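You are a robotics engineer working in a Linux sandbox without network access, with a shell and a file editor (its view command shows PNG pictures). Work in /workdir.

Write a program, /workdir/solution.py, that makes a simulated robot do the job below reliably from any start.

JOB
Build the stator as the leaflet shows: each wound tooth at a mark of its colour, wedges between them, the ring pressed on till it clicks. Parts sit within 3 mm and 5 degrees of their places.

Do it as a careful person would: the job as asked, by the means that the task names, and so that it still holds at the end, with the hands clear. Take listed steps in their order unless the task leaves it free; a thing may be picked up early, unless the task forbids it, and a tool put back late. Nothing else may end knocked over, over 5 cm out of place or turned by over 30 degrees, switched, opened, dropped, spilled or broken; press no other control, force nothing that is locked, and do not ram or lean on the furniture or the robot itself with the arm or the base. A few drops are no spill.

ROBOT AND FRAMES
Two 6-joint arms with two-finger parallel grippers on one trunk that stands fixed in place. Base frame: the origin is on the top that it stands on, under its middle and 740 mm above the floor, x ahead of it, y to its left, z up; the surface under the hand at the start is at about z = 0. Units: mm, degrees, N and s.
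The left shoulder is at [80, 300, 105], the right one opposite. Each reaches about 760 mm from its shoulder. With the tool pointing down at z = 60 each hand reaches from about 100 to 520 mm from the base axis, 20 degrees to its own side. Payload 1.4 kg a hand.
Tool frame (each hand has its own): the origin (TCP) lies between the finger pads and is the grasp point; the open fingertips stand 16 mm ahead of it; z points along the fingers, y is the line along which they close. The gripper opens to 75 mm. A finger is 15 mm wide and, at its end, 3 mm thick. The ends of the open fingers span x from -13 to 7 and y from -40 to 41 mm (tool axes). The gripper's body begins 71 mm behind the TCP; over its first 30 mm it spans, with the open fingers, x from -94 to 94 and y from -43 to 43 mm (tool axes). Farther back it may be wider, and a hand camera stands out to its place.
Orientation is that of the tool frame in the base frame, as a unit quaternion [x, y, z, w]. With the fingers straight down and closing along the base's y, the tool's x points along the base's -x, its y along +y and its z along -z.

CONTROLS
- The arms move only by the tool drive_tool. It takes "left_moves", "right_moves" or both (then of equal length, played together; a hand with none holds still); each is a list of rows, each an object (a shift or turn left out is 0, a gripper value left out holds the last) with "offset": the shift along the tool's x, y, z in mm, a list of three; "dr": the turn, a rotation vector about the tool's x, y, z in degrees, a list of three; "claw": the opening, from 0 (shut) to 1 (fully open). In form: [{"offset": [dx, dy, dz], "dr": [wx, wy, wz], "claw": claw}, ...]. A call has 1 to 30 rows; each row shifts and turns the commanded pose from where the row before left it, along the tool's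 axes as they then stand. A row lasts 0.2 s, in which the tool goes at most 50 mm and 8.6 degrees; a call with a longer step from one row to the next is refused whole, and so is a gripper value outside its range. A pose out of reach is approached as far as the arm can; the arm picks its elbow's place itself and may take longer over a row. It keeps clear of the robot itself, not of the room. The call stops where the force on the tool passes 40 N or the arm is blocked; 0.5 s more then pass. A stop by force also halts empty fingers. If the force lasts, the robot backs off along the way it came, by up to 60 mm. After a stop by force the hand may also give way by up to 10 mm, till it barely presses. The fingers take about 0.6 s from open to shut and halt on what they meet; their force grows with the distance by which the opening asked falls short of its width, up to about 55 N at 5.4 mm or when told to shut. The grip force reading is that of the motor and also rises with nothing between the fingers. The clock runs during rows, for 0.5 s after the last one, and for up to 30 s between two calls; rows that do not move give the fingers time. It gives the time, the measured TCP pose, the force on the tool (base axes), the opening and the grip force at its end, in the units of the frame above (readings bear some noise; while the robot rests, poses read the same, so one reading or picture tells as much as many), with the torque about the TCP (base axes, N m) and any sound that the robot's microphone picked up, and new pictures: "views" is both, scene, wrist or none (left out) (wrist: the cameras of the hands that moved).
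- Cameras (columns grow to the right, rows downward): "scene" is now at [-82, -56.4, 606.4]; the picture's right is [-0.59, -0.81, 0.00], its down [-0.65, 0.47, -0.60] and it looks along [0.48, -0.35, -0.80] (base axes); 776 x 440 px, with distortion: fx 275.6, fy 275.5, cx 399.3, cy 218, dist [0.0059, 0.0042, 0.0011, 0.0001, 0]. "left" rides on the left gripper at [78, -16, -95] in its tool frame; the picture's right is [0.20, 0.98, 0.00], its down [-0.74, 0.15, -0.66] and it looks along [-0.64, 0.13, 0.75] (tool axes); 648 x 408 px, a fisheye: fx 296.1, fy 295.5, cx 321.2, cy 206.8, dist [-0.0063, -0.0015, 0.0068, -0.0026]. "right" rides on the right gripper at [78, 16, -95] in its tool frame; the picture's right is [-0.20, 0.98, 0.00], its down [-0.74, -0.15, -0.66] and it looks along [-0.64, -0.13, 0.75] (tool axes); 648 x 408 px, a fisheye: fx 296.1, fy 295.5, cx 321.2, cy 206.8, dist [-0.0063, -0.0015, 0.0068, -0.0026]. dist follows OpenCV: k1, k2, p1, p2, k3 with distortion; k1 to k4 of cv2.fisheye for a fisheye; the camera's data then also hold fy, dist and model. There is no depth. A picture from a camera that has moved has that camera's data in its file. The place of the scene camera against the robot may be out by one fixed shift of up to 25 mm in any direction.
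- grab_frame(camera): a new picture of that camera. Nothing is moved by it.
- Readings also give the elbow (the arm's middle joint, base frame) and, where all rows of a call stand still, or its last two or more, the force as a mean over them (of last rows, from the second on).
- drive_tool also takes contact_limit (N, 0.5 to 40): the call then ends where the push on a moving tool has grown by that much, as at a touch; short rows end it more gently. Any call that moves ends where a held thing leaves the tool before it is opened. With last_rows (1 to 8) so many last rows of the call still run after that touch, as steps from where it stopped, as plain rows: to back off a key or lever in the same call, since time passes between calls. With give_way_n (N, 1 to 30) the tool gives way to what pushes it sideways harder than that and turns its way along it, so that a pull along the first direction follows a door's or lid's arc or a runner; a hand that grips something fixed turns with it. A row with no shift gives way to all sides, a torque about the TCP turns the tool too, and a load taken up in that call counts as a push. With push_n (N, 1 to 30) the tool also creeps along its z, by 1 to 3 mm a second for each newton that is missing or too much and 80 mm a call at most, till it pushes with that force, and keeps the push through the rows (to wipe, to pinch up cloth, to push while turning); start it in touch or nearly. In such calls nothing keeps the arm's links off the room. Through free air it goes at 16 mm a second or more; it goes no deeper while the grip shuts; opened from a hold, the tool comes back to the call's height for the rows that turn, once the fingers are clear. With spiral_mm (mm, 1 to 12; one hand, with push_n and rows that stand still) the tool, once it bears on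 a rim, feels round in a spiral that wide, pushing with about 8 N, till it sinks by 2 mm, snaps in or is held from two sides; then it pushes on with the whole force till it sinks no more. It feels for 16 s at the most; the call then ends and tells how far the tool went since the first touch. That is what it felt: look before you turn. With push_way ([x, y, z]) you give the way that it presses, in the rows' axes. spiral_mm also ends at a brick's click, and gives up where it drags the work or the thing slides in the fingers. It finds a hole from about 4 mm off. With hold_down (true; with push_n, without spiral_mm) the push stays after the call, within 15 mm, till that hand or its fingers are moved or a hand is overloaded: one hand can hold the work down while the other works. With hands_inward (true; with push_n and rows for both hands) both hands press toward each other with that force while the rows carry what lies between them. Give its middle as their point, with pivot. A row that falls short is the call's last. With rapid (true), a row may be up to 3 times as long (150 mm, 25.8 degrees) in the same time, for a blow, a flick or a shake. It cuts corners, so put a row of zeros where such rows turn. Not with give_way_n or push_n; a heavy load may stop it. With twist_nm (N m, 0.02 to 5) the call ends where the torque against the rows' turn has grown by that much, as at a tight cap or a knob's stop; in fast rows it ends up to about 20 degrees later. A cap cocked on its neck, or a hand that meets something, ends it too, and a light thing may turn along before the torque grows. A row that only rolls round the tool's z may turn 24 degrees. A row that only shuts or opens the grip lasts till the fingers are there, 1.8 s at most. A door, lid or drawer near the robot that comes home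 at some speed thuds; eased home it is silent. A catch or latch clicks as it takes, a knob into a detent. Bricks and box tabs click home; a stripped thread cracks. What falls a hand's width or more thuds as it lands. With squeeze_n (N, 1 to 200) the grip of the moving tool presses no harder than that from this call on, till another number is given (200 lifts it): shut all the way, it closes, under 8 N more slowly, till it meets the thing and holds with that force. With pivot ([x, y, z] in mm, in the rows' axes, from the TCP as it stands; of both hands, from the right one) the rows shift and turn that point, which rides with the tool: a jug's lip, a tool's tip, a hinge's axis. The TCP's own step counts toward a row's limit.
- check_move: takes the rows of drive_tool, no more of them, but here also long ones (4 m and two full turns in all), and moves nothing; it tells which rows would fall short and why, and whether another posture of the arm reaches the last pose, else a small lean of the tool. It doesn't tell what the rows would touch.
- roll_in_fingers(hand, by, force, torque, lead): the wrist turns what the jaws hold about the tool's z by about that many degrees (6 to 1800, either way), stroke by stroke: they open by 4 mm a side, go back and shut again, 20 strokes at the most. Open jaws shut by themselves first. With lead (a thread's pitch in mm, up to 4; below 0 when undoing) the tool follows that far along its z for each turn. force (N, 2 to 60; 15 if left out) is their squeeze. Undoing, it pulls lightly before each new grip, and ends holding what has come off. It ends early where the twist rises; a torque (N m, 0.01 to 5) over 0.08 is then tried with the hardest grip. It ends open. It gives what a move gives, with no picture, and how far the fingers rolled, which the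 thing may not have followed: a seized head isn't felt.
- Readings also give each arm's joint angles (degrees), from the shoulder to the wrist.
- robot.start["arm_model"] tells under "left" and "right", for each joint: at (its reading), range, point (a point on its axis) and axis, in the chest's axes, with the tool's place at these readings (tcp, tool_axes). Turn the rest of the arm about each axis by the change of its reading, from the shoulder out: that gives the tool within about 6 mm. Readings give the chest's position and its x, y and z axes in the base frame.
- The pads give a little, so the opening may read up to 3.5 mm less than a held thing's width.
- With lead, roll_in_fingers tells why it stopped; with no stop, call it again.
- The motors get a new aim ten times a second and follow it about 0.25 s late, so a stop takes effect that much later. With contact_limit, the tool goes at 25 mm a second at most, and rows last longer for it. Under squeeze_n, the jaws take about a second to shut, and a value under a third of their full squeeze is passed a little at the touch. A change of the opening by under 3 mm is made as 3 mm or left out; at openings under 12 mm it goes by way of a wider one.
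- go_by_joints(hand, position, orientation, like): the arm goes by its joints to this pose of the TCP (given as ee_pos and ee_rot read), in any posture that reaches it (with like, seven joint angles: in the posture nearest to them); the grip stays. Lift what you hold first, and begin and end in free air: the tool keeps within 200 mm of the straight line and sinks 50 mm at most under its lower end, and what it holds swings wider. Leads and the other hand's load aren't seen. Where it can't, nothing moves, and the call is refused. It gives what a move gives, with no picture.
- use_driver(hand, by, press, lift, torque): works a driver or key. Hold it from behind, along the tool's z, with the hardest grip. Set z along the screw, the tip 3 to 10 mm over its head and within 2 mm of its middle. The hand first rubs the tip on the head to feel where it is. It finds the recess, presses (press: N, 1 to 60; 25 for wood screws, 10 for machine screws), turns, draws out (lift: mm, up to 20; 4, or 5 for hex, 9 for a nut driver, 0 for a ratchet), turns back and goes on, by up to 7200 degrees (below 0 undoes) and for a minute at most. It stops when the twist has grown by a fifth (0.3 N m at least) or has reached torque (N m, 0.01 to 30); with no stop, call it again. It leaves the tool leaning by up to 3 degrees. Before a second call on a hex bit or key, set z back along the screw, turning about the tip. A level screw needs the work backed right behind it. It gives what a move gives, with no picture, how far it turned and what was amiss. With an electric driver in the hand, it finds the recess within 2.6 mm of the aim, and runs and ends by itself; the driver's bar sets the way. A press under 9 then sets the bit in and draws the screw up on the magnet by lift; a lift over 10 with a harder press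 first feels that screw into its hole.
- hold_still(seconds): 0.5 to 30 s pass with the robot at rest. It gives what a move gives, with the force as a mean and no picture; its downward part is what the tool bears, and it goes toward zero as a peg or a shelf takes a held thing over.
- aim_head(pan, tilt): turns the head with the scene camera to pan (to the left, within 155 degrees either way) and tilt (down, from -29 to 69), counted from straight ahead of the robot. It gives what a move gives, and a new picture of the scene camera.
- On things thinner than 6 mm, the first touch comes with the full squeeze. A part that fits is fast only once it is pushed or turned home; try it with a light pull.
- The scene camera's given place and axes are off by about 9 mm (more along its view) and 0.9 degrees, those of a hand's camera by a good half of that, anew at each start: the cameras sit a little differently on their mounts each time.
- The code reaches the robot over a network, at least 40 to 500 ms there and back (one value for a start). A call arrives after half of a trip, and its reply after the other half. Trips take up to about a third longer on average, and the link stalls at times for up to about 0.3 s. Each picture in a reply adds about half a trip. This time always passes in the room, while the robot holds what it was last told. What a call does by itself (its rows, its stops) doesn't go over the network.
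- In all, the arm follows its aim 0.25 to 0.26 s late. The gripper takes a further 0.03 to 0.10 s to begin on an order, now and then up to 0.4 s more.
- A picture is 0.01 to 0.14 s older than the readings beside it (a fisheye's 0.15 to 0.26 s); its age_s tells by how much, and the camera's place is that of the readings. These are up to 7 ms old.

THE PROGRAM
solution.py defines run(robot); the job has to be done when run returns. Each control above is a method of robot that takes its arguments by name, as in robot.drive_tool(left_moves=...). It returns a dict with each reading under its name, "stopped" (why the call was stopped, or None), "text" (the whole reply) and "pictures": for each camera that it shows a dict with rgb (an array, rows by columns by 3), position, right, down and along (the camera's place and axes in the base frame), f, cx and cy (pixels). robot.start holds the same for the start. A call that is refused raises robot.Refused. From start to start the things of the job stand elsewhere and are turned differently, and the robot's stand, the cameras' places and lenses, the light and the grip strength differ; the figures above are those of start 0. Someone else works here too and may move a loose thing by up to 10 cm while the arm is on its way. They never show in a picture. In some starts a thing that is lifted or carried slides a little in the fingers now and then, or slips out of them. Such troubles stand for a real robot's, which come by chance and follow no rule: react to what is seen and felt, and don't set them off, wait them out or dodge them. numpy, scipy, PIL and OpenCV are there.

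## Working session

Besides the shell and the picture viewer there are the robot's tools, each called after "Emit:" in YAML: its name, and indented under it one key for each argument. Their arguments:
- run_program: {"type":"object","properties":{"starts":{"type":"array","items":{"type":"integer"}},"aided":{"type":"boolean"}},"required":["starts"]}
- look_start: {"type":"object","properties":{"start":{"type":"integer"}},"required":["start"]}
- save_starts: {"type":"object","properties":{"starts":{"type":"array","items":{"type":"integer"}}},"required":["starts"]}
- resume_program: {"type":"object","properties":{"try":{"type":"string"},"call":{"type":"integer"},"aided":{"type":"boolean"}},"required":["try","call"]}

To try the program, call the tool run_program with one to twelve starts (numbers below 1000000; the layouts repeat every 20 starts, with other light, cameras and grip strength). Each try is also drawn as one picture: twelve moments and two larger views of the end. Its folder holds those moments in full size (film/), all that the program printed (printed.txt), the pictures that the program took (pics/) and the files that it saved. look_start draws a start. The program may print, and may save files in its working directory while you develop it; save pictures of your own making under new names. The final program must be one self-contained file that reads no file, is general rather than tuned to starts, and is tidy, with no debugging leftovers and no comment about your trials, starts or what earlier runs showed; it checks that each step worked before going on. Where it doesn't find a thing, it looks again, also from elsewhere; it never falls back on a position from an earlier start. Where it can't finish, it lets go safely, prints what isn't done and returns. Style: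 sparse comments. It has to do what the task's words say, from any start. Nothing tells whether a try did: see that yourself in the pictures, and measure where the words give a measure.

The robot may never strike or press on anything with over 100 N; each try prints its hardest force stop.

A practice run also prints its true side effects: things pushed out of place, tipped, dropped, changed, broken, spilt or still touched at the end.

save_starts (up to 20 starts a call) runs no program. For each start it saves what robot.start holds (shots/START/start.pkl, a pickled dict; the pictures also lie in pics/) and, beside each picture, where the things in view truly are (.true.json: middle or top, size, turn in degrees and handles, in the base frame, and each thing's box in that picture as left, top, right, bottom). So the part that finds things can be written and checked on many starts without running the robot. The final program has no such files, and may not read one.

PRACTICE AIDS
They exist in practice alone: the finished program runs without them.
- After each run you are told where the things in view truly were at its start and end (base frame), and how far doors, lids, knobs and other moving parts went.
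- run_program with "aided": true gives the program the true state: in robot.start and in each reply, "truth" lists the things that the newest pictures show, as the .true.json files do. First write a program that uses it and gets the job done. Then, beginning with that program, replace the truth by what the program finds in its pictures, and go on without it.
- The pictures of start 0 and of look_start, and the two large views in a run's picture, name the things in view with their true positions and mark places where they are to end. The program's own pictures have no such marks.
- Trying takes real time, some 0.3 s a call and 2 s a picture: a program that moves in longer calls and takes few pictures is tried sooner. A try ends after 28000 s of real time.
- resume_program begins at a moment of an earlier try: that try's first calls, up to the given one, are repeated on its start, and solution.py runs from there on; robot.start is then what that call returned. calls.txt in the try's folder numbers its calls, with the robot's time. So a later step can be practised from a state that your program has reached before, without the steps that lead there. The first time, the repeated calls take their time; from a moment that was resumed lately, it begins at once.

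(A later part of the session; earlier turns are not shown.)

View /workdir/dev/m8.png

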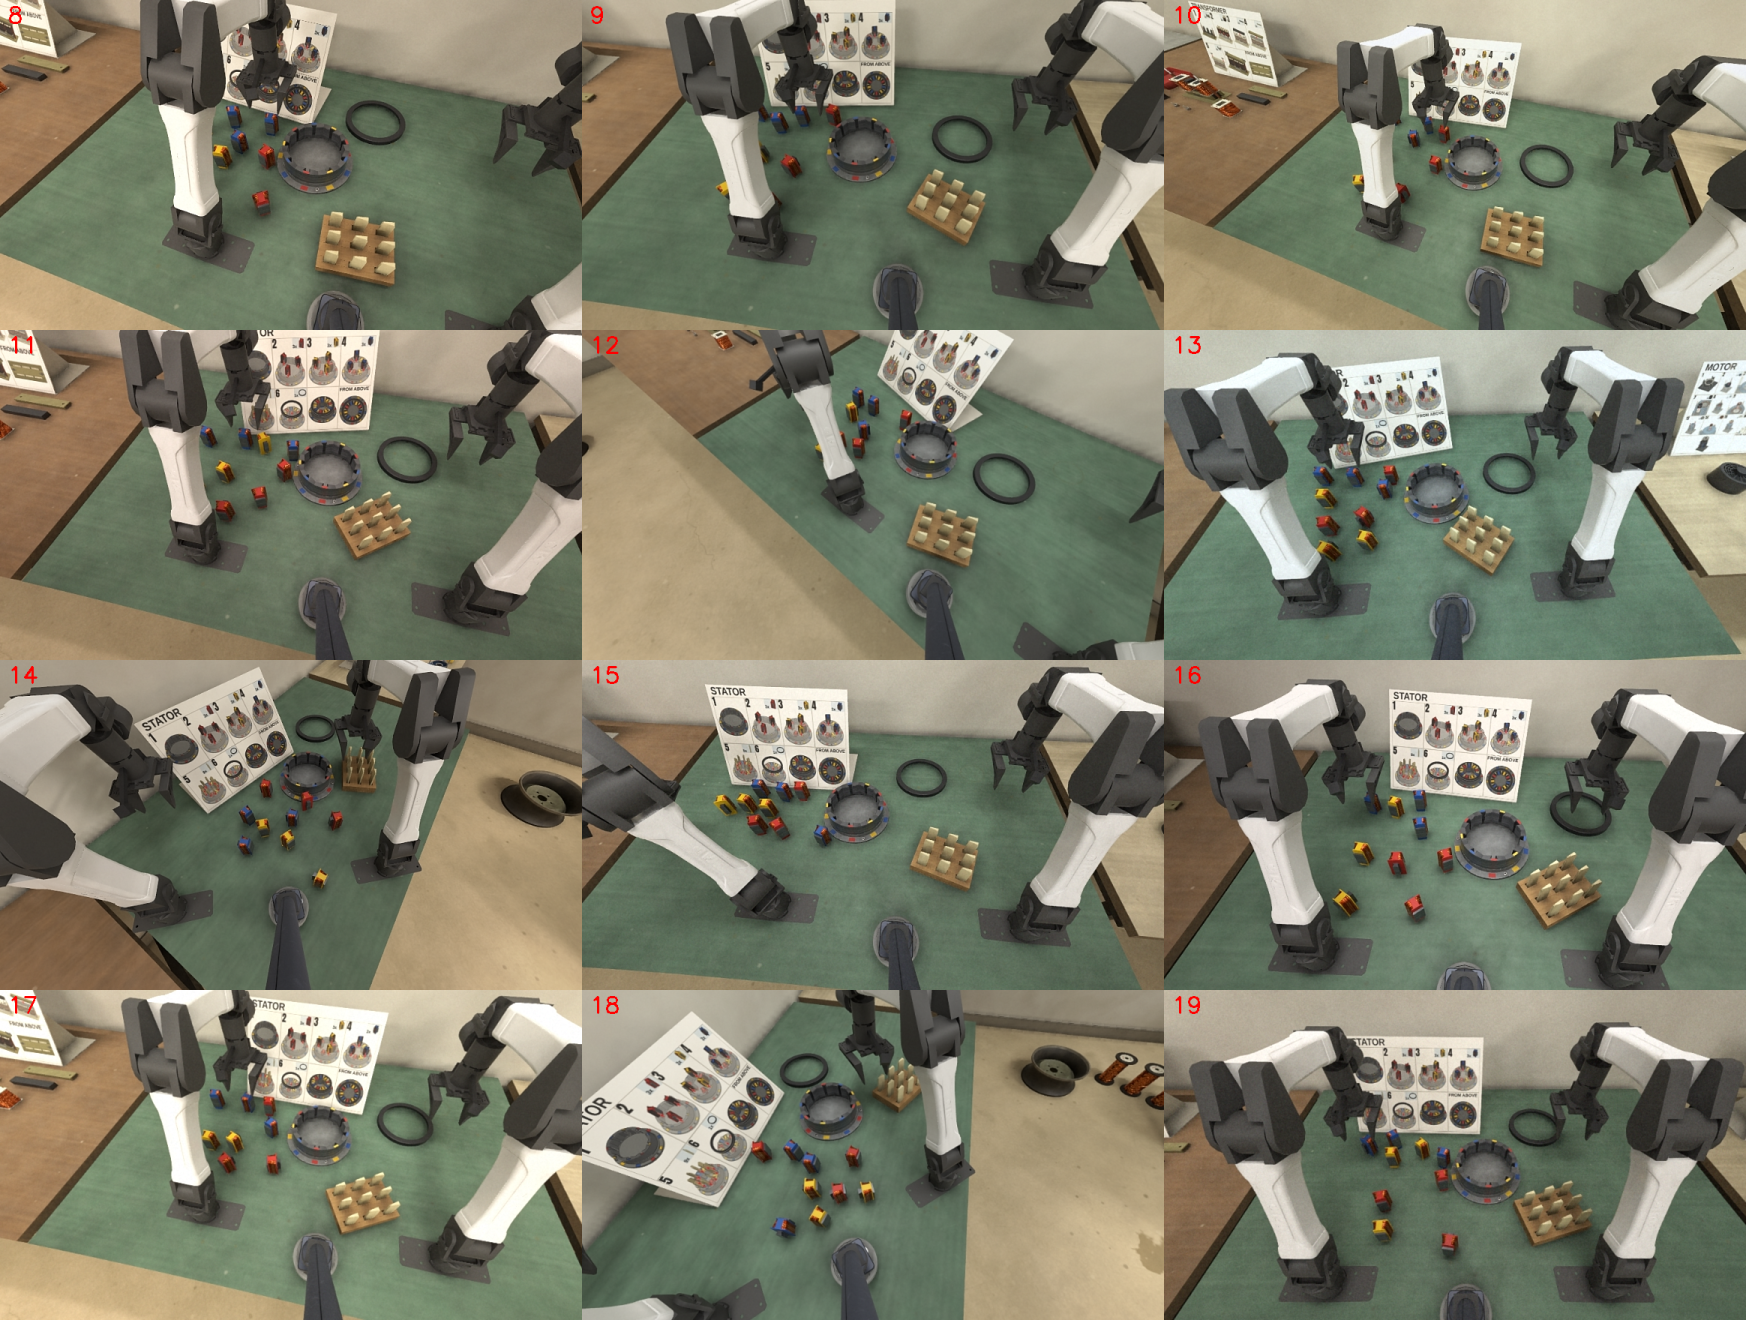

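```bash
cd /workdir; cat > solution.py <<'E'
import numpy as np, os, pickle, time
from scipy.spatial.transform import Rotation as Rot
DOWN=np.array([[-1,0,0],[0,1,0],[0,0,-1.]])
def Rz(a): return Rot.from_euler('z',a,degrees=True).as_matrix()
def Ry(a): return Rot.from_euler('y',a,degrees=True).as_matrix()
def Rx(a): return Rot.from_euler('x',a,degrees=True).as_matrix()
def run(robot):
    print(os.getcwd(), os.listdir('.'), os.path.exists('/workdir/dev'), os.cpu_count())
    print([a for a in dir(robot) if not a.startswith('_')])
    st=robot.start
    print(st.get('truth'))
    cmd={h:(np.array(st[h+'_ee_pos']),Rot.from_quat(st[h+'_ee_rot']).as_matrix()) for h in ('left','right')}
    log=[]
    def go(h,p,R,views='wrist',**kw):
        p0,R0=cmd[h]; p=np.array(p,float)
        rv=Rot.from_matrix(R0.T@R).as_rotvec(degrees=True)
        n=int(max(1,np.ceil(np.linalg.norm(p-p0)/35),np.ceil(np.linalg.norm(rv)/8)))
        rows=[];Rc=R0
        for i in range(n):
            rows.append({'offset':(Rc.T@(p-p0)/n).tolist(),'dr':(rv/n).tolist()})
            Rc=Rc@Rot.from_rotvec(rv/n,degrees=True).as_matrix()
        rows+=[{}]*2 if False else [{'offset':[0,0,0]}]*2
        r=robot.drive_tool(**{h+'_moves':rows},views=views,**kw)
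        cmd[h]=(p,R)
        print('go',h,p,np.round(np.array(r[h+'_ee_pos'])-p,1),np.round(Rot.from_matrix(Rot.from_quat(r[h+'_ee_rot']).as_matrix()@R.T).as_rotvec(degrees=True),2),r[h+'_ft_force'],r['stopped'],r['time_s'])
        log.append(r)
        return r
    r=go('left',[380,296,220],DOWN); print(r['text']); print(r.keys())
    go('left',[400,150,220],Ry(-10)@DOWN)
    go('left',[440,200,180],Ry(-20)@DOWN)
    go('left',[440,80,180],Ry(-20)@DOWN)
    go('left',[440,80,140],Ry(0)@DOWN)
    go('left',[350,-10,140],Ry(0)@DOWN)
    go('left',[350,-10,120],Ry(10)@DOWN)
    go('left',[320,60,110],DOWN)
    go('left',[290,177,100],DOWN)
    go('left',[190,114,100],DOWN)
    go('left',[155,114,100],Rz(-70)@DOWN)
    go('left',[294,274,100],Rz(90)@DOWN)
    go('right',[396,-296,180],DOWN)
    go('right',[260,-215,130],DOWN)
    go('right',[221,-215,120],Rz(29)@DOWN)
    go('right',[440,-215,80],DOWN)
    pickle.dump(log,open('log.pkl','wb'))
E
```

```text
(no output)
```

Emit:
run_program:
  starts: [16]
  aided: true

```text
start 16: the program ran to its end; ended at 33 s after 16 calls; force stops 0; side effects: wedge9 is still touched; picture: runs/003_start16/film.png
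truly, at the start (base frame, mm): red wound tooth middle [284.0, 59.0, 34.0], turned 25.0 degrees; yellow wound tooth middle [160.0, 271.0, 34.0], turned -31.0 degrees; blue wound tooth middle [494.0, 158.0, 34.0], turned 5.0 degrees; red wound tooth middle [155.0, 114.0, 34.0], turned 37.0 degrees; yellow wound tooth middle [294.0, 274.0, 34.0], turned -7.0 degrees; blue wound tooth middle [476.0, 298.0, 34.0], turned -14.0 degrees; red wound tooth middle [265.0, 177.0, 34.0], turned -175.0 degrees; yellow wound tooth middle [462.0, 225.0, 34.0], turned -15.0 degrees; blue wound tooth middle [385.0, 138.0, 34.0], turned 12.0 degrees; cream spacer wedge middle [160.0, -189.0, 45.0], turned -61.0 degrees; cream spacer wedge middle [186.0, -234.0, 45.0], turned -61.0 degrees; cream spacer wedge middle [211.0, -280.0, 45.0], turned -61.0 degrees; cream spacer wedge middle [195.0, -169.0, 45.0], turned -61.0 degrees; cream spacer wedge middle [221.0, -215.0, 45.0], turned -61.0 degrees; cream spacer wedge middle [246.0, -260.0, 45.0], turned -61.0 degrees; cream spacer wedge middle [230.0, -150.0, 45.0], turned -61.0 degrees
truly, at the end (base frame, mm): red wound tooth middle [284.0, 59.0, 34.0], turned 25.0 degrees; yellow wound tooth middle [160.0, 271.0, 34.0], turned -31.0 degrees; blue wound tooth middle [494.0, 158.0, 34.0], turned 5.0 degrees; red wound tooth middle [146.0, 130.0, 34.0], turned 30.0 degrees; yellow wound tooth middle [294.0, 274.0, 34.0], turned -7.0 degrees; blue wound tooth middle [476.0, 298.0, 34.0], turned -14.0 degrees; red wound tooth middle [277.0, 137.0, 19.0], turned 150.0 degrees; yellow wound tooth middle [462.0, 225.0, 34.0], turned -15.0 degrees; blue wound tooth middle [365.0, 195.0, 17.0], turned 21.0 degrees; cream spacer wedge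 middle [273.0, -242.0, 45.0], turned -50.0 degrees; cream spacer wedge middle [307.0, -281.0, 45.0], turned -43.0 degrees; cream spacer wedge middle [345.0, -318.0, 45.0], turned -43.0 degrees; cream spacer wedge middle [297.0, -217.0, 45.0], turned -44.0 degrees; cream spacer wedge middle [335.0, -252.0, 45.0], turned -44.0 degrees; cream spacer wedge middle [372.0, -289.0, 45.0], turned -43.0 degrees; cream spacer wedge middle [328.0, -184.0, 45.0], turned -51.0 degrees
approached as far as the arm can: row 2 (row 2: joint 4 at its end (1 is at the shoulder); short by 33.0 mm and 0.0 degrees)
right_ee_pos: [393.0, -295.0, 127.4]
right_ee_rot: [0.001, 1.0, 0.004, -0.014]
right_ft_force: [0.2, 0.8, -0.7]
right_ft_torque: [-0.03, 0.06, -0.02]
right_width: 75.0
right_grip_force: 0.0
right_joint angles: [0.6, 25.2, 0.0, 73.5, 82.9, 89.6, 0.6]
right_elbow: [192.0, -298.9, 344.0]
left joints allow a turn about the tool's z of: [120.0, -120.0]
chest position: [0.0, 0.0, 105.3]
chest axes: [[1.0, 0.0, 0.0], [0.0, 1.0, 0.0], [0.0, 0.0, 1.0]]
head pan, tilt: [2.0, 50.3]
dict_keys(['stopped', 'text', 'time_s', 'left_ee_pos', 'left_ee_rot', 'left_ft_force', 'left_ft_torque', 'left_width', 'left_grip_force', 'left_joint angles', 'left_elbow', 'left hand out of reach, approached as far as the arm can', 'right_ee_pos', 'right_ee_rot', 'right_ft_force', 'right_ft_torque', 'right_width', 'right_grip_force', 'right_joint angles', 'right_elbow', "left joints allow a turn about the tool's z of", 'chest position', 'chest axes', 'head pan, tilt', 'truth', 'pictures'])
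go left [400. 150. 220.] [  7.6   0.4 -62.6] [-0.65  0.71 -0.4 ] [-5.0, 1.1, -2.6] None 3.1
go left [440. 200. 180.] [ 11.5  -4.4 -64.5] [-0.58  0.55  0.01] [2.4, -1.6, 0.2] None 4.8
go left [440.  80. 180.] [  9.3  -0.4 -60.6] [-0.88 -0.15 -0.27] [-3.8, 2.5, -2.1] None 6.7
go left [440.  80. 140.] [ 10.3  -1.8 -53.9] [-0.23 -3.67 -0.11] [-1.0, 0.3, 0.4] None 8.2
go left [350. -10. 140.] [ 56.1  48.9 -61.8] [ 7.23 -9.87  3.9 ] [10.4, 8.7, 3.2] None 10.1
go left [350. -10. 120.] [ 57.2  49.2 -43.7] [  7.13 -14.69   2.38] [3.8, 11.5, 7.7] None 11.7
go left [320.  60. 110.] [ 82.5 -14.2 -41.8] [ -4.26 -18.55   4.95] [10.7, -0.5, 6.2] None 13.3
go left [290. 177. 100.] [ 12.2  -1.4 -67.1] [ 0.23 -2.29  0.  ] [3.2, -1.7, -0.4] None 15.3
go left [190. 114. 100.] [ 13.3   1.4 -70.1] [ 0.46 -2.52 -0.23] [2.0, -0.4, -0.4] None 17.2
go left [155. 114. 100.] [ 17.6  -5.3 -70.1] [-0.78 -3.51  1.03] [1.4, -1.3, 1.8] None 20.1
go left [294. 274. 100.] [  7.7  -0.8 -67.1] [-0.   -2.27 -0.49] [-1.1, -0.1, -1.0] None 25.4
go right [ 396. -296.  180.] [ -3.3   0.8 -31.3] [ 0.46  1.03 -0.11] [-2.2, 0.3, -1.4] None 26.5
go right [ 260. -215.  130.] [ -1.2   0.5 -26.6] [0.34 0.92 0.11] [2.3, 0.2, 1.1] None 28.6
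go right [ 221. -215.  120.] [  0.9   3.1 -26.1] [ 0.58  0.03 -0.76] [2.1, 0.8, 0.1] None 30.5
go right [ 440. -215.   80.] [-45.3  -5.5   8. ] [-1.95  7.45 -0.46] [-9.0, -0.5, 11.8] None 33.0
```

```bash
cd /workdir; ls runs/003_start16 runs/003_start16/pics; cut -c1-600 runs/003_start16/printed.txt | head -24; cat runs/003_start16/calls.txt | cut -c1-200 | head -5
```

```text
runs/003_start16:
calls.txt
film
film.png
log.pkl
pics
printed.txt
solution.py

runs/003_start16/pics:
000_left.json
000_left.png
000_right.json
000_right.png
000_scene.json
000_scene.png
001_left.json
001_left.png
002_left.json
002_left.png
003_left.json
003_left.png
004_left.json
004_left.png
006_left.json
006_left.png
007_left.json
007_left.png
008_left.json
008_left.png
009_left.json
009_left.png
011_left.json
011_left.png
012_left.json
012_left.png
013_left.json
013_left.png
015_left.json
015_left.png
017_right.json
017_right.png
018_right.json
018_right.png
019_right.json
019_right.png
021_right.json
021_right.png
/workdir/runs/003_start16 ['.link', 'solution.py', 'printed.txt', 'pics'] True 2
['Refused', 'start']
[{'name': 'red wound tooth', 'centre': [284.0, 59.0, 34.0], 'size': [39.0, 38.0, 68.0], 'yaw': 25.0, 'tilt': 0, 'foot_top_z': [0.0, 68.0]}, {'name': 'yellow wound tooth', 'centre': [160.0, 271.0, 34.0], 'size': [39.0, 38.0, 68.0], 'yaw': -31.0, 'tilt': 0, 'foot_top_z': [0.0, 68.0]}, {'name': 'blue wound tooth', 'centre': [494.0, 158.0, 34.0], 'size': [39.0, 38.0, 68.0], 'yaw': 5.0, 'tilt': 0, 'foot_top_z': [0.0, 68.0]}, {'name': 'red wound tooth', 'centre': [155.0, 114.0, 34.0], 'size': [39.0, 38.0, 68.0], 'yaw': 37.0, 'tilt': 0, 'foot_top_z': [0.0, 68.0]}, {'name': 'yellow wound tooth', 'cent
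go left [380. 296. 220.] [ 10.9  -0.9 -70.3] [-0.46  1.03  0.  ] [-0.4, 0.2, -1.7] None 1.0
time_s: 1.0
left_ee_pos: [390.9, 295.1, 149.7]
left_ee_rot: [0.0, 1.0, -0.004, -0.009]
left_ft_force: [-0.4, 0.2, -1.7]
left_ft_torque: [-0.02, -0.04, -0.01]
left_width: 75.0
left_grip_force: 0.1
left_joint angles: [0.5, 24.8, 0.0, 68.7, 87.4, 89.5, 0.5]
left_elbow: [191.2, 299.0, 345.0]
left hand out of reach, approached as far as the arm can: row 2 (row 2: joint 4 at its end (1 is at the shoulder); short by 33.0 mm and 0.0 degrees)
right_ee_pos: [393.0, -295.0, 127.4]
right_ee_rot: [0.001, 1.0, 0.004, -0.014]
right_ft_force: [0.2, 0.8, -0.7]
right_ft_torque: [-0.03, 0.06, -0.02]
right_width: 75.0
right_grip_force: 0.0
right_joint angles: [0.6, 25.2, 0.0, 73.5, 82.9, 89.6, 0.6]
right_elbow: [192.0, -298.9, 344.0]
left joints allow a turn about the tool's z of: [120.0, -120.0]
chest position: [0.0, 0.0, 105.3]
1 1.0 s drive_tool
2 3.1 s drive_tool
3 4.8 s drive_tool
4 6.7 s drive_tool
5 8.2 s drive_tool
```

View /workdir/runs/003_start16/film.png

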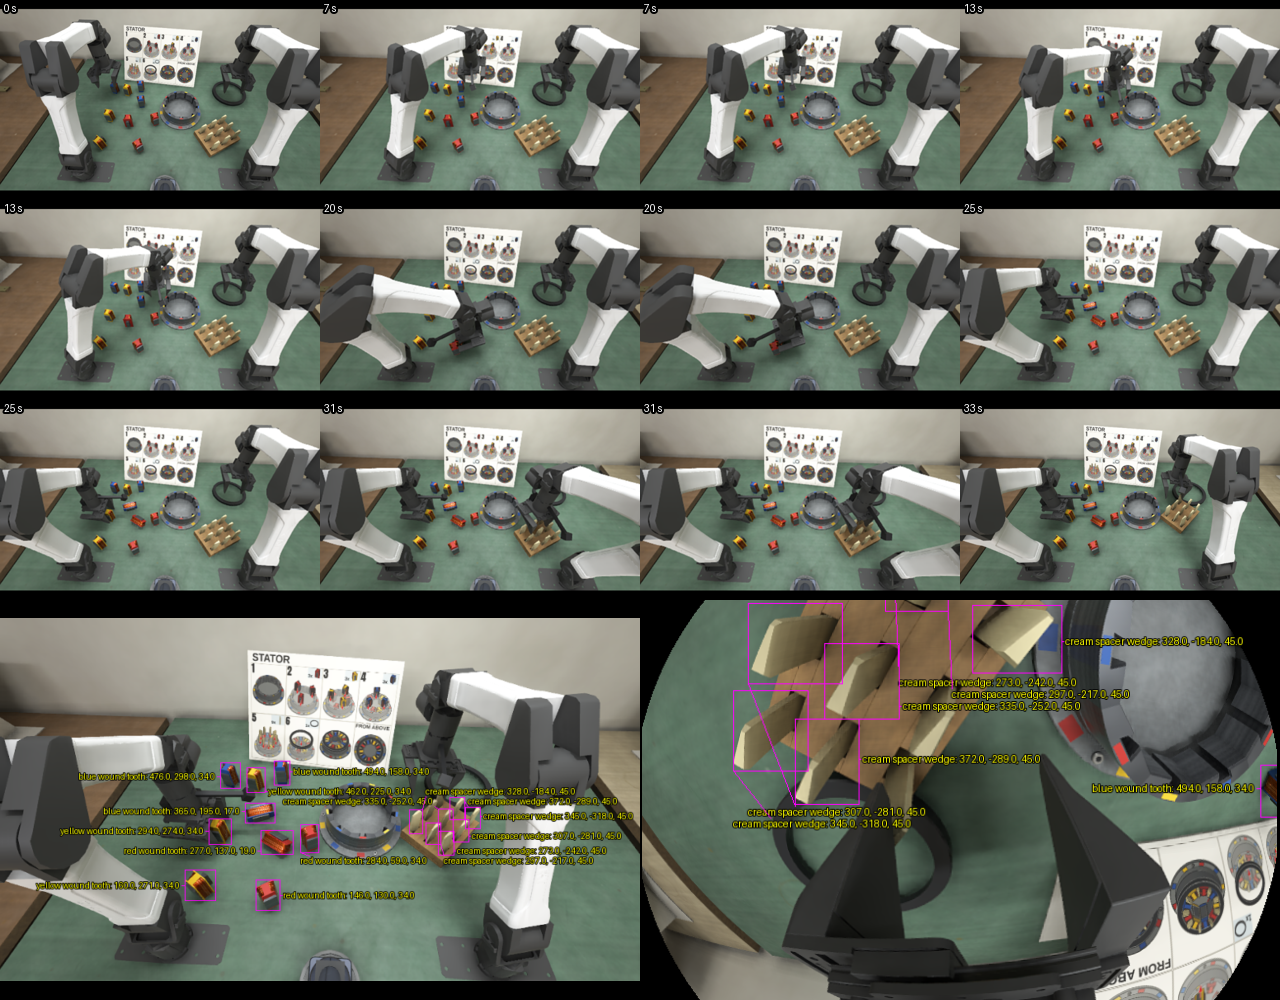

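```bash
cd /workdir; cat > dev/mont.py <<'E'
import cv2, numpy as np, sys
# usage: mont.py out cols scale [-r] files...
out,cols,sc=sys.argv[1],int(sys.argv[2]),float(sys.argv[3]); fs=sys.argv[4:]
rot=False
if fs[0]=='-r': rot=True; fs=fs[1:]
ims=[]
for f in fs:
    im=cv2.imread(f)
    if rot: im=im[::-1,::-1].copy()
    im=cv2.resize(im,None,fx=sc,fy=sc,interpolation=cv2.INTER_CUBIC if sc>1 else cv2.INTER_AREA)
    cv2.putText(im,f.split('/')[-1][:-4],(5,15),0,.5,(0,0,255),1)
    ims.append(im)
H=max(i.shape[0] for i in ims);W=max(i.shape[1] for i in ims)
ims=[cv2.copyMakeBorder(i,0,H-i.shape[0],0,W-i.shape[1],0) for i in ims]
while len(ims)%cols: ims.append(np.zeros_like(ims[0]))
cv2.imwrite(out,np.vstack([np.hstack(ims[i:i+cols]) for i in range(0,len(ims),cols)]))
E
P=runs/003_start16/pics; python3 dev/mont.py dev/a.png 2 1.3 -r $P/003_left.png $P/004_left.png $P/006_left.png $P/007_left.png;  python3 dev/mont.py dev/b.png 2 1.3 -r $P/011_left.png $P/012_left.png $P/018_right.png $P/019_right.png
```

```text
(no output)
```

View /workdir/dev/a.png

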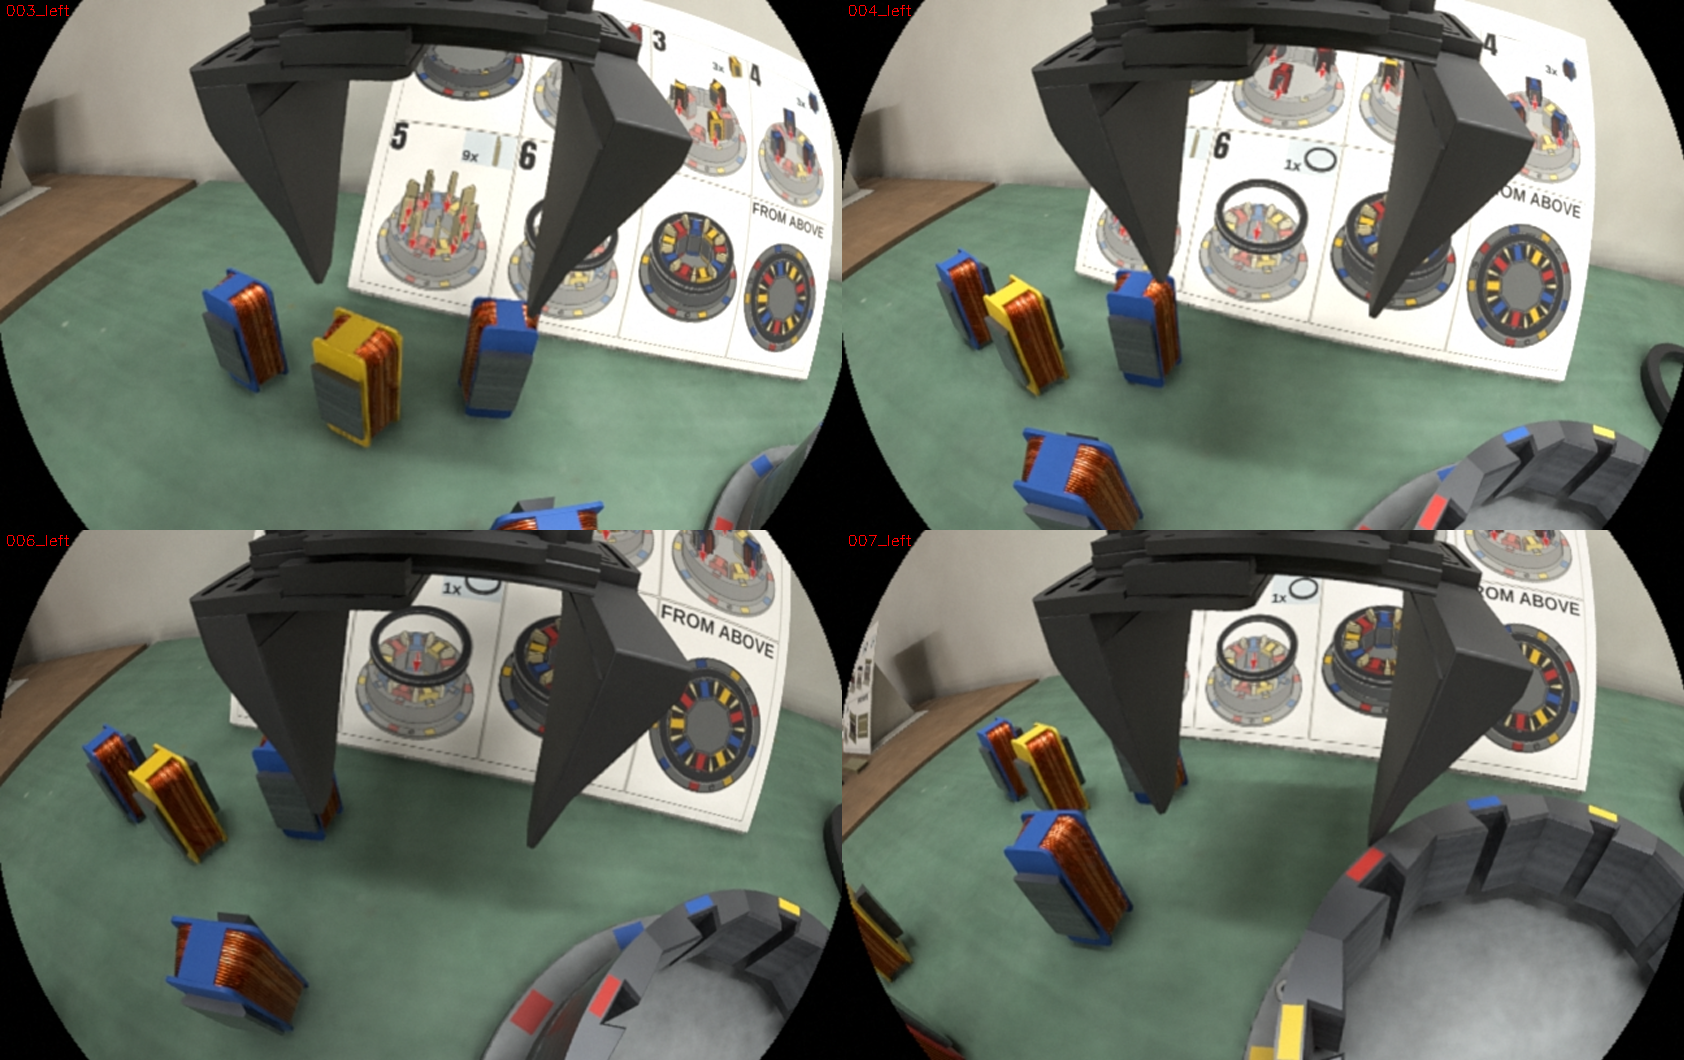

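View /workdir/dev/b.png

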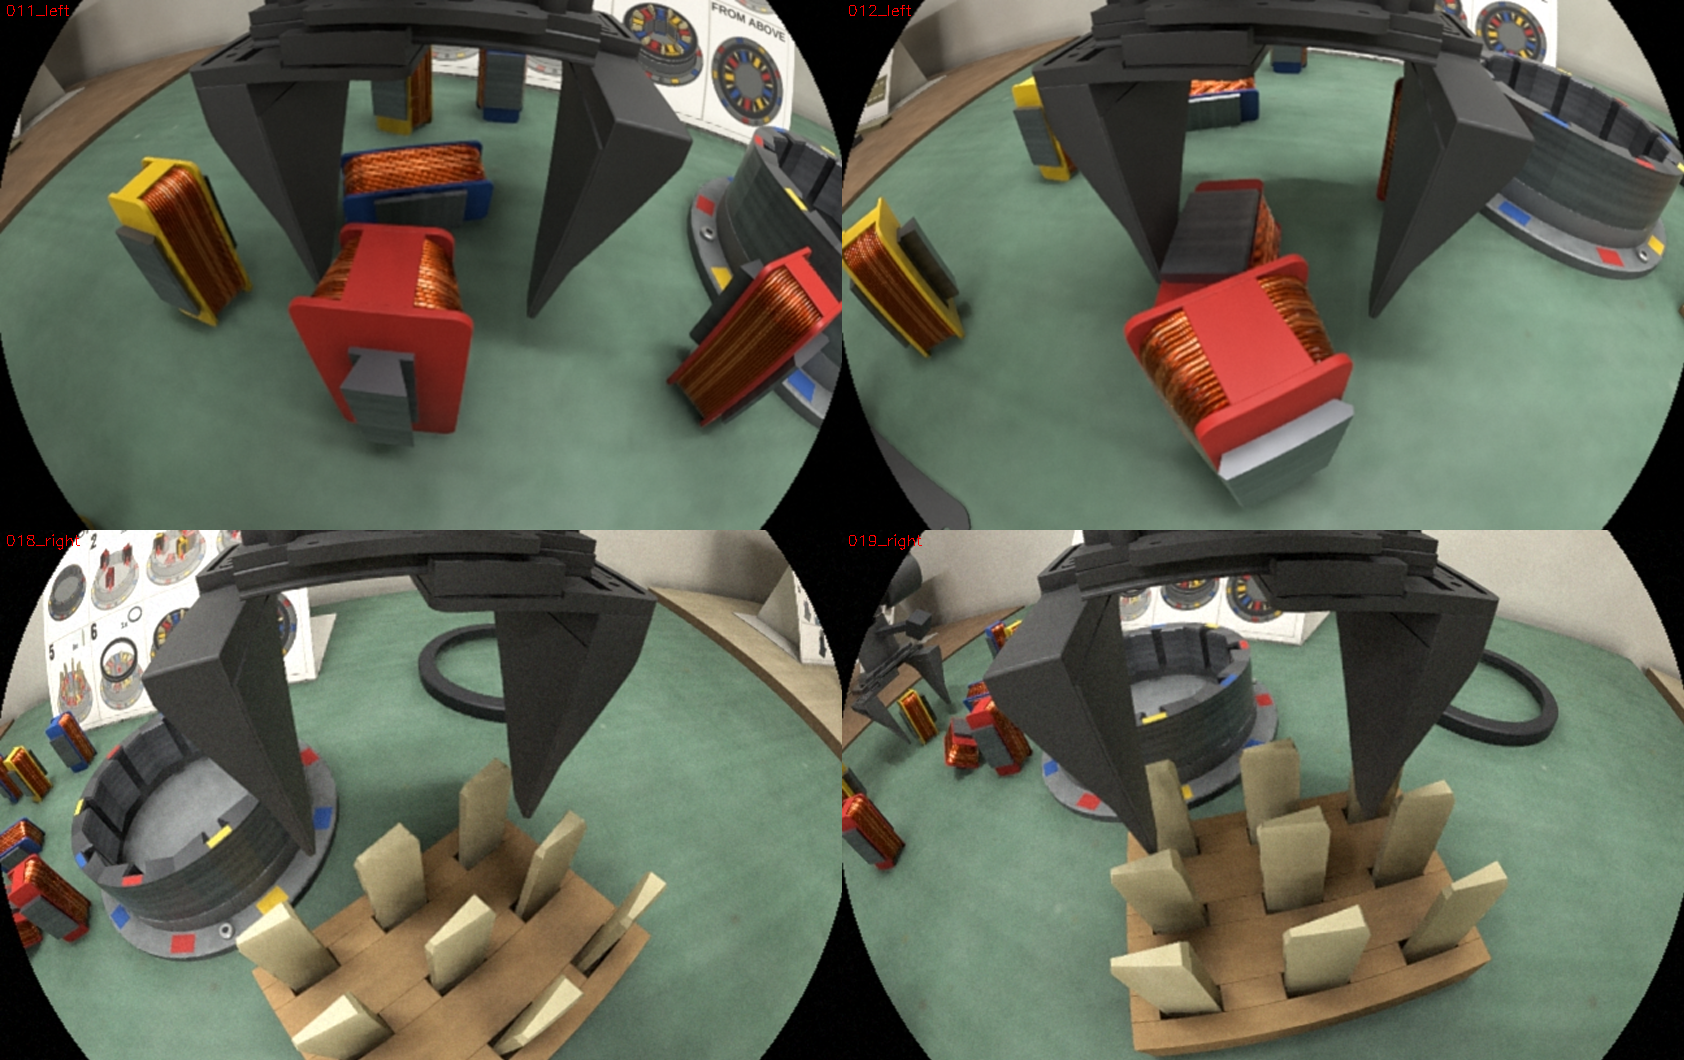

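```bash
cd /workdir; cat > dev/kin0.py <<'E'
import numpy as np, pickle
from scipy.spatial.transform import Rotation as Rot
np.set_printoptions(precision=2,suppress=True,linewidth=200)
d=pickle.load(open('shots/16/start.pkl','rb'))
def fk(m,q):
    R=np.eye(3);t=np.zeros(3);pts=[];axs=[]
    for i in range(7):
        a=np.array(m['axis'][i]);p=np.array(m['point'][i])
        pts.append(R@p+t);axs.append(R@a)
        if not a.any(): continue
        Ri=Rot.from_rotvec(a/np.linalg.norm(a)*(q[i]-m['at'][i]),degrees=True).as_matrix()
        t=t+R@(p-Ri@p);R=R@Ri
    return R@np.array(m['tcp'])+t+[0,0,105],R@np.array(m['tool_axes']).T,np.array(pts)+[0,0,105],np.array(axs)
for h in ('left','right'):
    m=d['arm_model'][h]
    p,R,pts,axs=fk(m,[0,0,0,90,90,90,0]);print(h,p,R,pts,axs,sep='\n')
log=pickle.load(open('runs/003_start16/log.pkl','rb'))
for r in log:
    for h in ('left','right'):
        p,R,_,_=fk(d['arm_model'][h],r[h+'_joint angles'])
        print(h,r[h+'_joint angles'],p-r[h+'_ee_pos'],Rot.from_matrix(R@Rot.from_quat(r[h+'_ee_rot']).as_matrix().T).as_rotvec(degrees=True))
E
python3 dev/kin0.py
```

```text
left
[280.96 299.99 188.72]
[[-1. -0. -0.]
 [ 0.  1.  0.]
 [ 0.  0. -1.]]
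[[ 60.   300.    64.1 ]
 [ 80.   299.97 105.  ]
 [ 80.   299.97 105.  ]
 [ 79.97 299.96 369.  ]
 [324.97 299.95 429.04]
 [364.49 299.99 355.01]
 [325.04 300.03 319.74]]
[[ 0.  0. -1.]
 [ 0.  1.  0.]
 [ 0.  0.  0.]
 [ 0.  1. -0.]
 [ 0.  1. -0.]
 [ 1. -0. -0.]
 [ 0. -0.  1.]]
right
[ 280.94 -300.02  188.69]
[[-1.  0.  0.]
 [ 0.  1. -0.]
 [-0.  0. -1.]]
[[  60.   -300.     64.1 ]
 [  80.   -299.99  105.  ]
 [  80.   -299.99  105.  ]
 [  79.95 -300.02  369.03]
 [ 324.92 -299.94  429.  ]
 [ 364.48 -299.99  355.06]
 [ 324.94 -299.98  319.76]]
[[ 0.  0.  1.]
 [ 0.  1.  0.]
 [ 0.  0.  0.]
 [ 0.  1. -0.]
 [ 0.  1.  0.]
 [-1.  0. -0.]
 [ 0. -0. -1.]]
left [0.5, 24.8, 0.0, 68.7, 87.4, 89.5, 0.5] [0.21 0.16 0.34] [-0.03 -0.12  0.  ]
right [0.6, 25.2, 0.0, 73.5, 82.9, 89.6, 0.6] [-0.11  0.08 -0.24] [-0.07 -0.    0.11]
left [22.1, 26.2, 0.0, 63.8, 81.1, 92.8, 21.5] [-0.05 -0.19  0.18] [-0.02 -0.01 -0.04]
right [0.6, 25.2, 0.0, 73.5, 82.9, 89.6, 0.6] [-0.11 -0.12 -0.24] [-0.07 -0.    0.11]
left [15.2, 21.2, 0.0, 81.3, 58.7, 94.5, 14.6] [-0.26  0.13 -0.33] [0.05 0.15 0.04]
right [0.6, 25.2, 0.0, 73.5, 82.9, 89.6, 0.6] [-0.11 -0.02 -0.24] [-0.07 -0.    0.11]
left [30.3, 31.7, 0.0, 64.9, 65.3, 99.2, 28.7] [-0.18 -0.41  0.11] [-0.03 -0.06 -0.02]
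right [0.6, 25.2, 0.0, 73.5, 82.9, 89.6, 0.6] [-0.11  0.08 -0.24] [-0.07 -0.    0.11]
left [27.6, 52.3, 0.0, 37.1, 87.2, 91.5, 27.4] [-0.19 -0.13  0.28] [-0.01 -0.04 -0.04]
right [0.5, 25.2, 0.0, 73.5, 82.9, 89.6, 0.6] [-0.1  -0.5  -0.24] [-0.07 -0.    0.01]
left [37.8, 44.0, 0.0, 53.6, 79.5, 101.9, 41.4] [-0.02 -0.06 -0.28] [ 0.1   0.06 -0.  ]
right [0.6, 25.2, 0.0, 73.5, 82.9, 89.6, 0.6] [-0.11  0.08 -0.24] [-0.07 -0.    0.11]
left [36.4, 50.0, 0.0, 43.7, 86.8, 98.3, 39.4] [ 0.34 -0.01  0.21] [-0.02 -0.   -0.03]
right [0.6, 25.2, 0.0, 73.5, 82.9, 89.6, 0.6] [-0.11  0.08 -0.24] [-0.07 -0.    0.11]
left [35.9, 26.2, 0.0, 84.9, 51.6, 98.0, 39.8] [ 0.27  0.14 -0.19] [-0.09  0.03  0.1 ]
right [0.6, 25.2, 0.0, 73.5, 82.9, 89.6, 0.6] [-0.11 -0.02 -0.24] [-0.07 -0.    0.11]
left [24.2, 10.5, 0.0, 114.1, 53.4, 91.2, 24.2] [ 0.05 -0.47  0.06] [ 0.05 -0.02  0.02]
right [0.5, 25.2, 0.0, 73.5, 82.9, 89.6, 0.6] [-0.1  -0.4  -0.24] [-0.07 -0.    0.01]
left [45.9, 0.9, 0.0, 125.4, 52.2, 92.1, 45.8] [ 0.42 -0.32  0.32] [-0.07 -0.03  0.15]
right [0.6, 25.2, 0.0, 73.5, 82.9, 89.6, 0.6] [-0.11  0.08 -0.24] [-0.07 -0.    0.11]
left [62.8, 0.7, 0.0, 125.8, 51.2, 92.8, -6.2] [ 0.21 -0.05  0.16] [-0.01 -0.02  0.03]
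right [0.6, 25.2, 0.0, 73.5, 82.9, 89.6, 0.6] [-0.11  0.08 -0.24] [-0.07 -0.    0.11]
left [-4.2, -4.5, 0.0, 130.4, 51.7, 89.8, 85.3] [ 0.39 -0.01  0.15] [-0.01 -0.14 -0.02]
right [0.6, 25.2, 0.0, 73.5, 82.9, 89.6, 0.6] [-0.11  0.08 -0.24] [-0.07 -0.    0.11]
left [-4.2, -4.5, 0.0, 130.4, 51.7, 89.8, 85.3] [ 0.29 -0.11  0.15] [-0.01  0.03 -0.02]
right [0.5, 25.3, 0.0, 68.3, 87.4, 89.6, 0.6] [ 0.15 -0.3  -0.01] [-0.07 -0.03  0.01]
left [-4.2, -4.5, 0.0, 130.4, 51.7, 89.8, 85.4] [ 0.27 -0.11  0.05] [-0.01  0.03  0.08]
right [19.0, -2.3, 0.0, 111.9, 71.0, 89.4, 18.9] [ 0.34 -0.03  0.03] [ 0.03 -0.16 -0.02]
left [-4.2, -4.5, 0.0, 130.4, 51.7, 89.8, 85.4] [ 0.17 -0.21 -0.05] [-0.01  0.03  0.08]
right [28.2, -9.3, 0.0, 120.2, 69.0, 89.5, 0.0] [-0.44  0.1  -0.1 ] [-0.1   0.12 -0.04]
left [-4.2, -4.5, 0.0, 130.3, 51.7, 89.8, 85.4] [ 0.55 -0.17  0.37] [-0.01 -0.07  0.08]
right [11.9, 33.7, 0.0, 71.0, 83.0, 90.3, 12.4] [-0.01 -0.23  0.09] [ 0.03  0.01 -0.02]
```

```bash
cd /workdir; cat > dev/base.py <<'E'
import numpy as np, pickle, cv2
from scipy.spatial.transform import Rotation as Rot
np.set_printoptions(precision=2,suppress=True,linewidth=200)
DOWN=np.diag([-1.,1,-1])
def Rz(a): c,s=np.cos(np.radians(a)),np.sin(np.radians(a)); return np.array([[c,-s,0],[s,c,0],[0,0,1]])
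def Ry(a): c,s=np.cos(np.radians(a)),np.sin(np.radians(a)); return np.array([[c,0,s],[0,1,0],[-s,0,c]])
def Rx(a): c,s=np.cos(np.radians(a)),np.sin(np.radians(a)); return np.array([[1,0,0],[0,c,-s],[0,s,c]])
def T(R=np.eye(3),p=(0,0,0)):
    M=np.eye(4);M[:3,:3]=R;M[:3,3]=p;return M
def inv(M): return T(M[:3,:3].T,-M[:3,:3].T@M[:3,3])
def rv(R): return Rot.from_matrix(R[:3,:3]).as_rotvec(degrees=True)
def rm(v): return Rot.from_rotvec(v,degrees=True).as_matrix()
def tf(M,P): return np.asarray(P)@M[:3,:3].T+M[:3,3]
BASE={'left':np.array([60.,300,105]),'right':np.array([60.,-300,105])}
# own joint convention: yaw (ccw), shoulder, elbow, pitch, side (0 = straight), roll (ccw from above)
def fk(h,q):
    M=T(Rz(q[0]),BASE[h])@T(Ry(q[1]),(20,0,0))@T(Ry(q[2]-90),(0,0,264))@T(Ry(q[3]-90),(245,0,60))@T(Rx(q[4]),(0,0,-74))@T(Rz(q[5]))@T(DOWN,(-44.05,0,-166.3))
    return M
def ik(h,M):
    C=M[:3,3]-44.05*M[:3,0]-166.3*M[:3,2]-BASE[h]
    a=np.degrees(np.arctan2(C[1],C[0]))
    N=Rz(-a)@M[:3,:3]@DOWN
    side=np.degrees(np.arcsin(-N[1,2])); pit=np.arctan2(N[0,2],N[2,2]); roll=np.degrees(np.arctan2(N[1,0],N[1,1]))
    r=np.hypot(C[0],C[1])+74*np.sin(pit)-20; z=C[2]+74*np.cos(pit)
    L=np.hypot(245,60); D=np.hypot(r,z)
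    c1=(264**2+D*D-L*L)/(2*264*D); c2=(264**2+L*L-D*D)/(2*264*L)
    if abs(c1)>1: return None
    sh=90-np.degrees(np.arctan2(z,r)+np.arccos(c1))
    el=180-np.degrees(np.arccos(c2))+np.degrees(np.arctan2(60,245))
    return np.array([a,sh,el,np.degrees(pit)+180-sh-el,side,roll])
def ee(r,h): return T(Rot.from_quat(r[h+'_ee_rot']).as_matrix(),r[h+'_ee_pos'])
def camT(p): return T(np.array([p['right'],p['down'],p['along']]).T,p['position'])
class Arm:
    def __init__(s,robot,h,log):
        s.robot=robot;s.h=h;s.cmd=ee(robot.start,h);s.log=log;s.r=robot.start
    def rows(s,M,step=35,turn=8):
        d=M[:3,3]-s.cmd[:3,3];w=rv(s.cmd[:3,:3].T@M[:3,:3])
        n=int(max(1,np.ceil(np.linalg.norm(d)/step),np.ceil(np.linalg.norm(w)/turn)))
        rows=[];Rc=s.cmd[:3,:3]
        for i in range(n):
            rows.append({'offset':(Rc.T@d/n).tolist(),'dr':(w/n).tolist()});Rc=Rc@rm(w/n)
        s.cmd=M.copy();return rows
    def go(s,*Ms,views='none',rest=1,step=35,claw=None,**kw):
        rows=[]
        for M in Ms:
            q=ik(s.h,M); assert q is not None and q[3]<88 and abs(q[5])<118,q
            rows+=s.rows(M,step)
        if claw is not None: rows[0]['claw']=claw
        rows+=[{'offset':[0,0,0]} for _ in range(rest)]
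        while len(rows)>30:
            s.robot.drive_tool(**{s.h+'_moves':rows[:25]});rows=rows[25:]
        r=s.robot.drive_tool(**{s.h+'_moves':rows},views=views,**kw)
        s.r=r;s.log.append(dict(r,hand=s.h,cmd=s.cmd.copy()))
        if r['stopped'] or 'reach' in r['text']: print('!!',r['text'])
        return r
E
cat > solution.py <<'E'
import sys; sys.path.insert(0,'/workdir/dev')
from base import *
def run(robot):
    log=[];rng=np.random.default_rng(0)
    A=Arm(robot,'right',log)
    M=T(DOWN,(340,-330,130))
    A.go(M)
    q0=ik('right',M)
    def rep(r):
        qc=ik('right',A.cmd);qm=ik('right',ee(r,'right'))
        print(qc-q0,qm-q0,qm-qc,ee(r,'right')[:3,3]-A.cmd[:3,3],r['right_ft_force'],r['time_s'])
    for j in range(6):
        print('joint',j)
        for d in [2,2.3,2.6,2.3,2,1.7,1.4,1.1,.8,.5,0,-2,0]:
            q=q0.copy();q[j]+=d
            rep(A.go(fk('right',q)))
    print('hold');rep(robot.hold_still(seconds=3));rep(robot.hold_still(seconds=3))
    pickle.dump(log,open('log.pkl','wb'))
E
python3 - <<'E'
import sys; sys.path.insert(0,'/workdir/dev')
from base import *
log=pickle.load(open('/workdir/runs/003_start16/log.pkl','rb'))
for r in log[6:14:2]:
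    for h in ('left','right'):
        q=ik(h,ee(r,h));print(q,r[h+'_joint angles'],np.abs(fk(h,q)-ee(r,h)).max())
E
```

```text
[-36.43  49.92  43.88  86.72   8.32  39.46] [36.4, 50.0, 0.0, 43.7, 86.8, 98.3, 39.4] 1.5631940186722204e-13
[ 0.54 25.23 73.4  82.97  0.47 -0.65] [0.6, 25.2, 0.0, 73.5, 82.9, 89.6, 0.6] 2.2737367544323206e-13
[-24.1   10.47 114.15  53.38   1.14  24.08] [24.2, 10.5, 0.0, 114.1, 53.4, 91.2, 24.2] 1.2079226507921703e-13
[ 0.52 25.23 73.4  82.97  0.47 -0.63] [0.5, 25.2, 0.0, 73.5, 82.9, 89.6, 0.6] 5.684341886080802e-14
[-62.83   0.71 125.83  51.19   2.79  -6.19] [62.8, 0.7, 0.0, 125.8, 51.2, 92.8, -6.2] 5.684341886080802e-14
[ 0.54 25.23 73.4  82.97  0.47 -0.65] [0.6, 25.2, 0.0, 73.5, 82.9, 89.6, 0.6] 2.2737367544323206e-13
[  4.23  -4.55 130.48  51.65  -0.19  85.29] [-4.2, -4.5, 0.0, 130.4, 51.7, 89.8, 85.3] 5.684341886080802e-14
[ 0.51 25.29 68.32 87.42  0.47 -0.62] [0.5, 25.3, 0.0, 68.3, 87.4, 89.6, 0.6] 1.9895196601282805e-13
```

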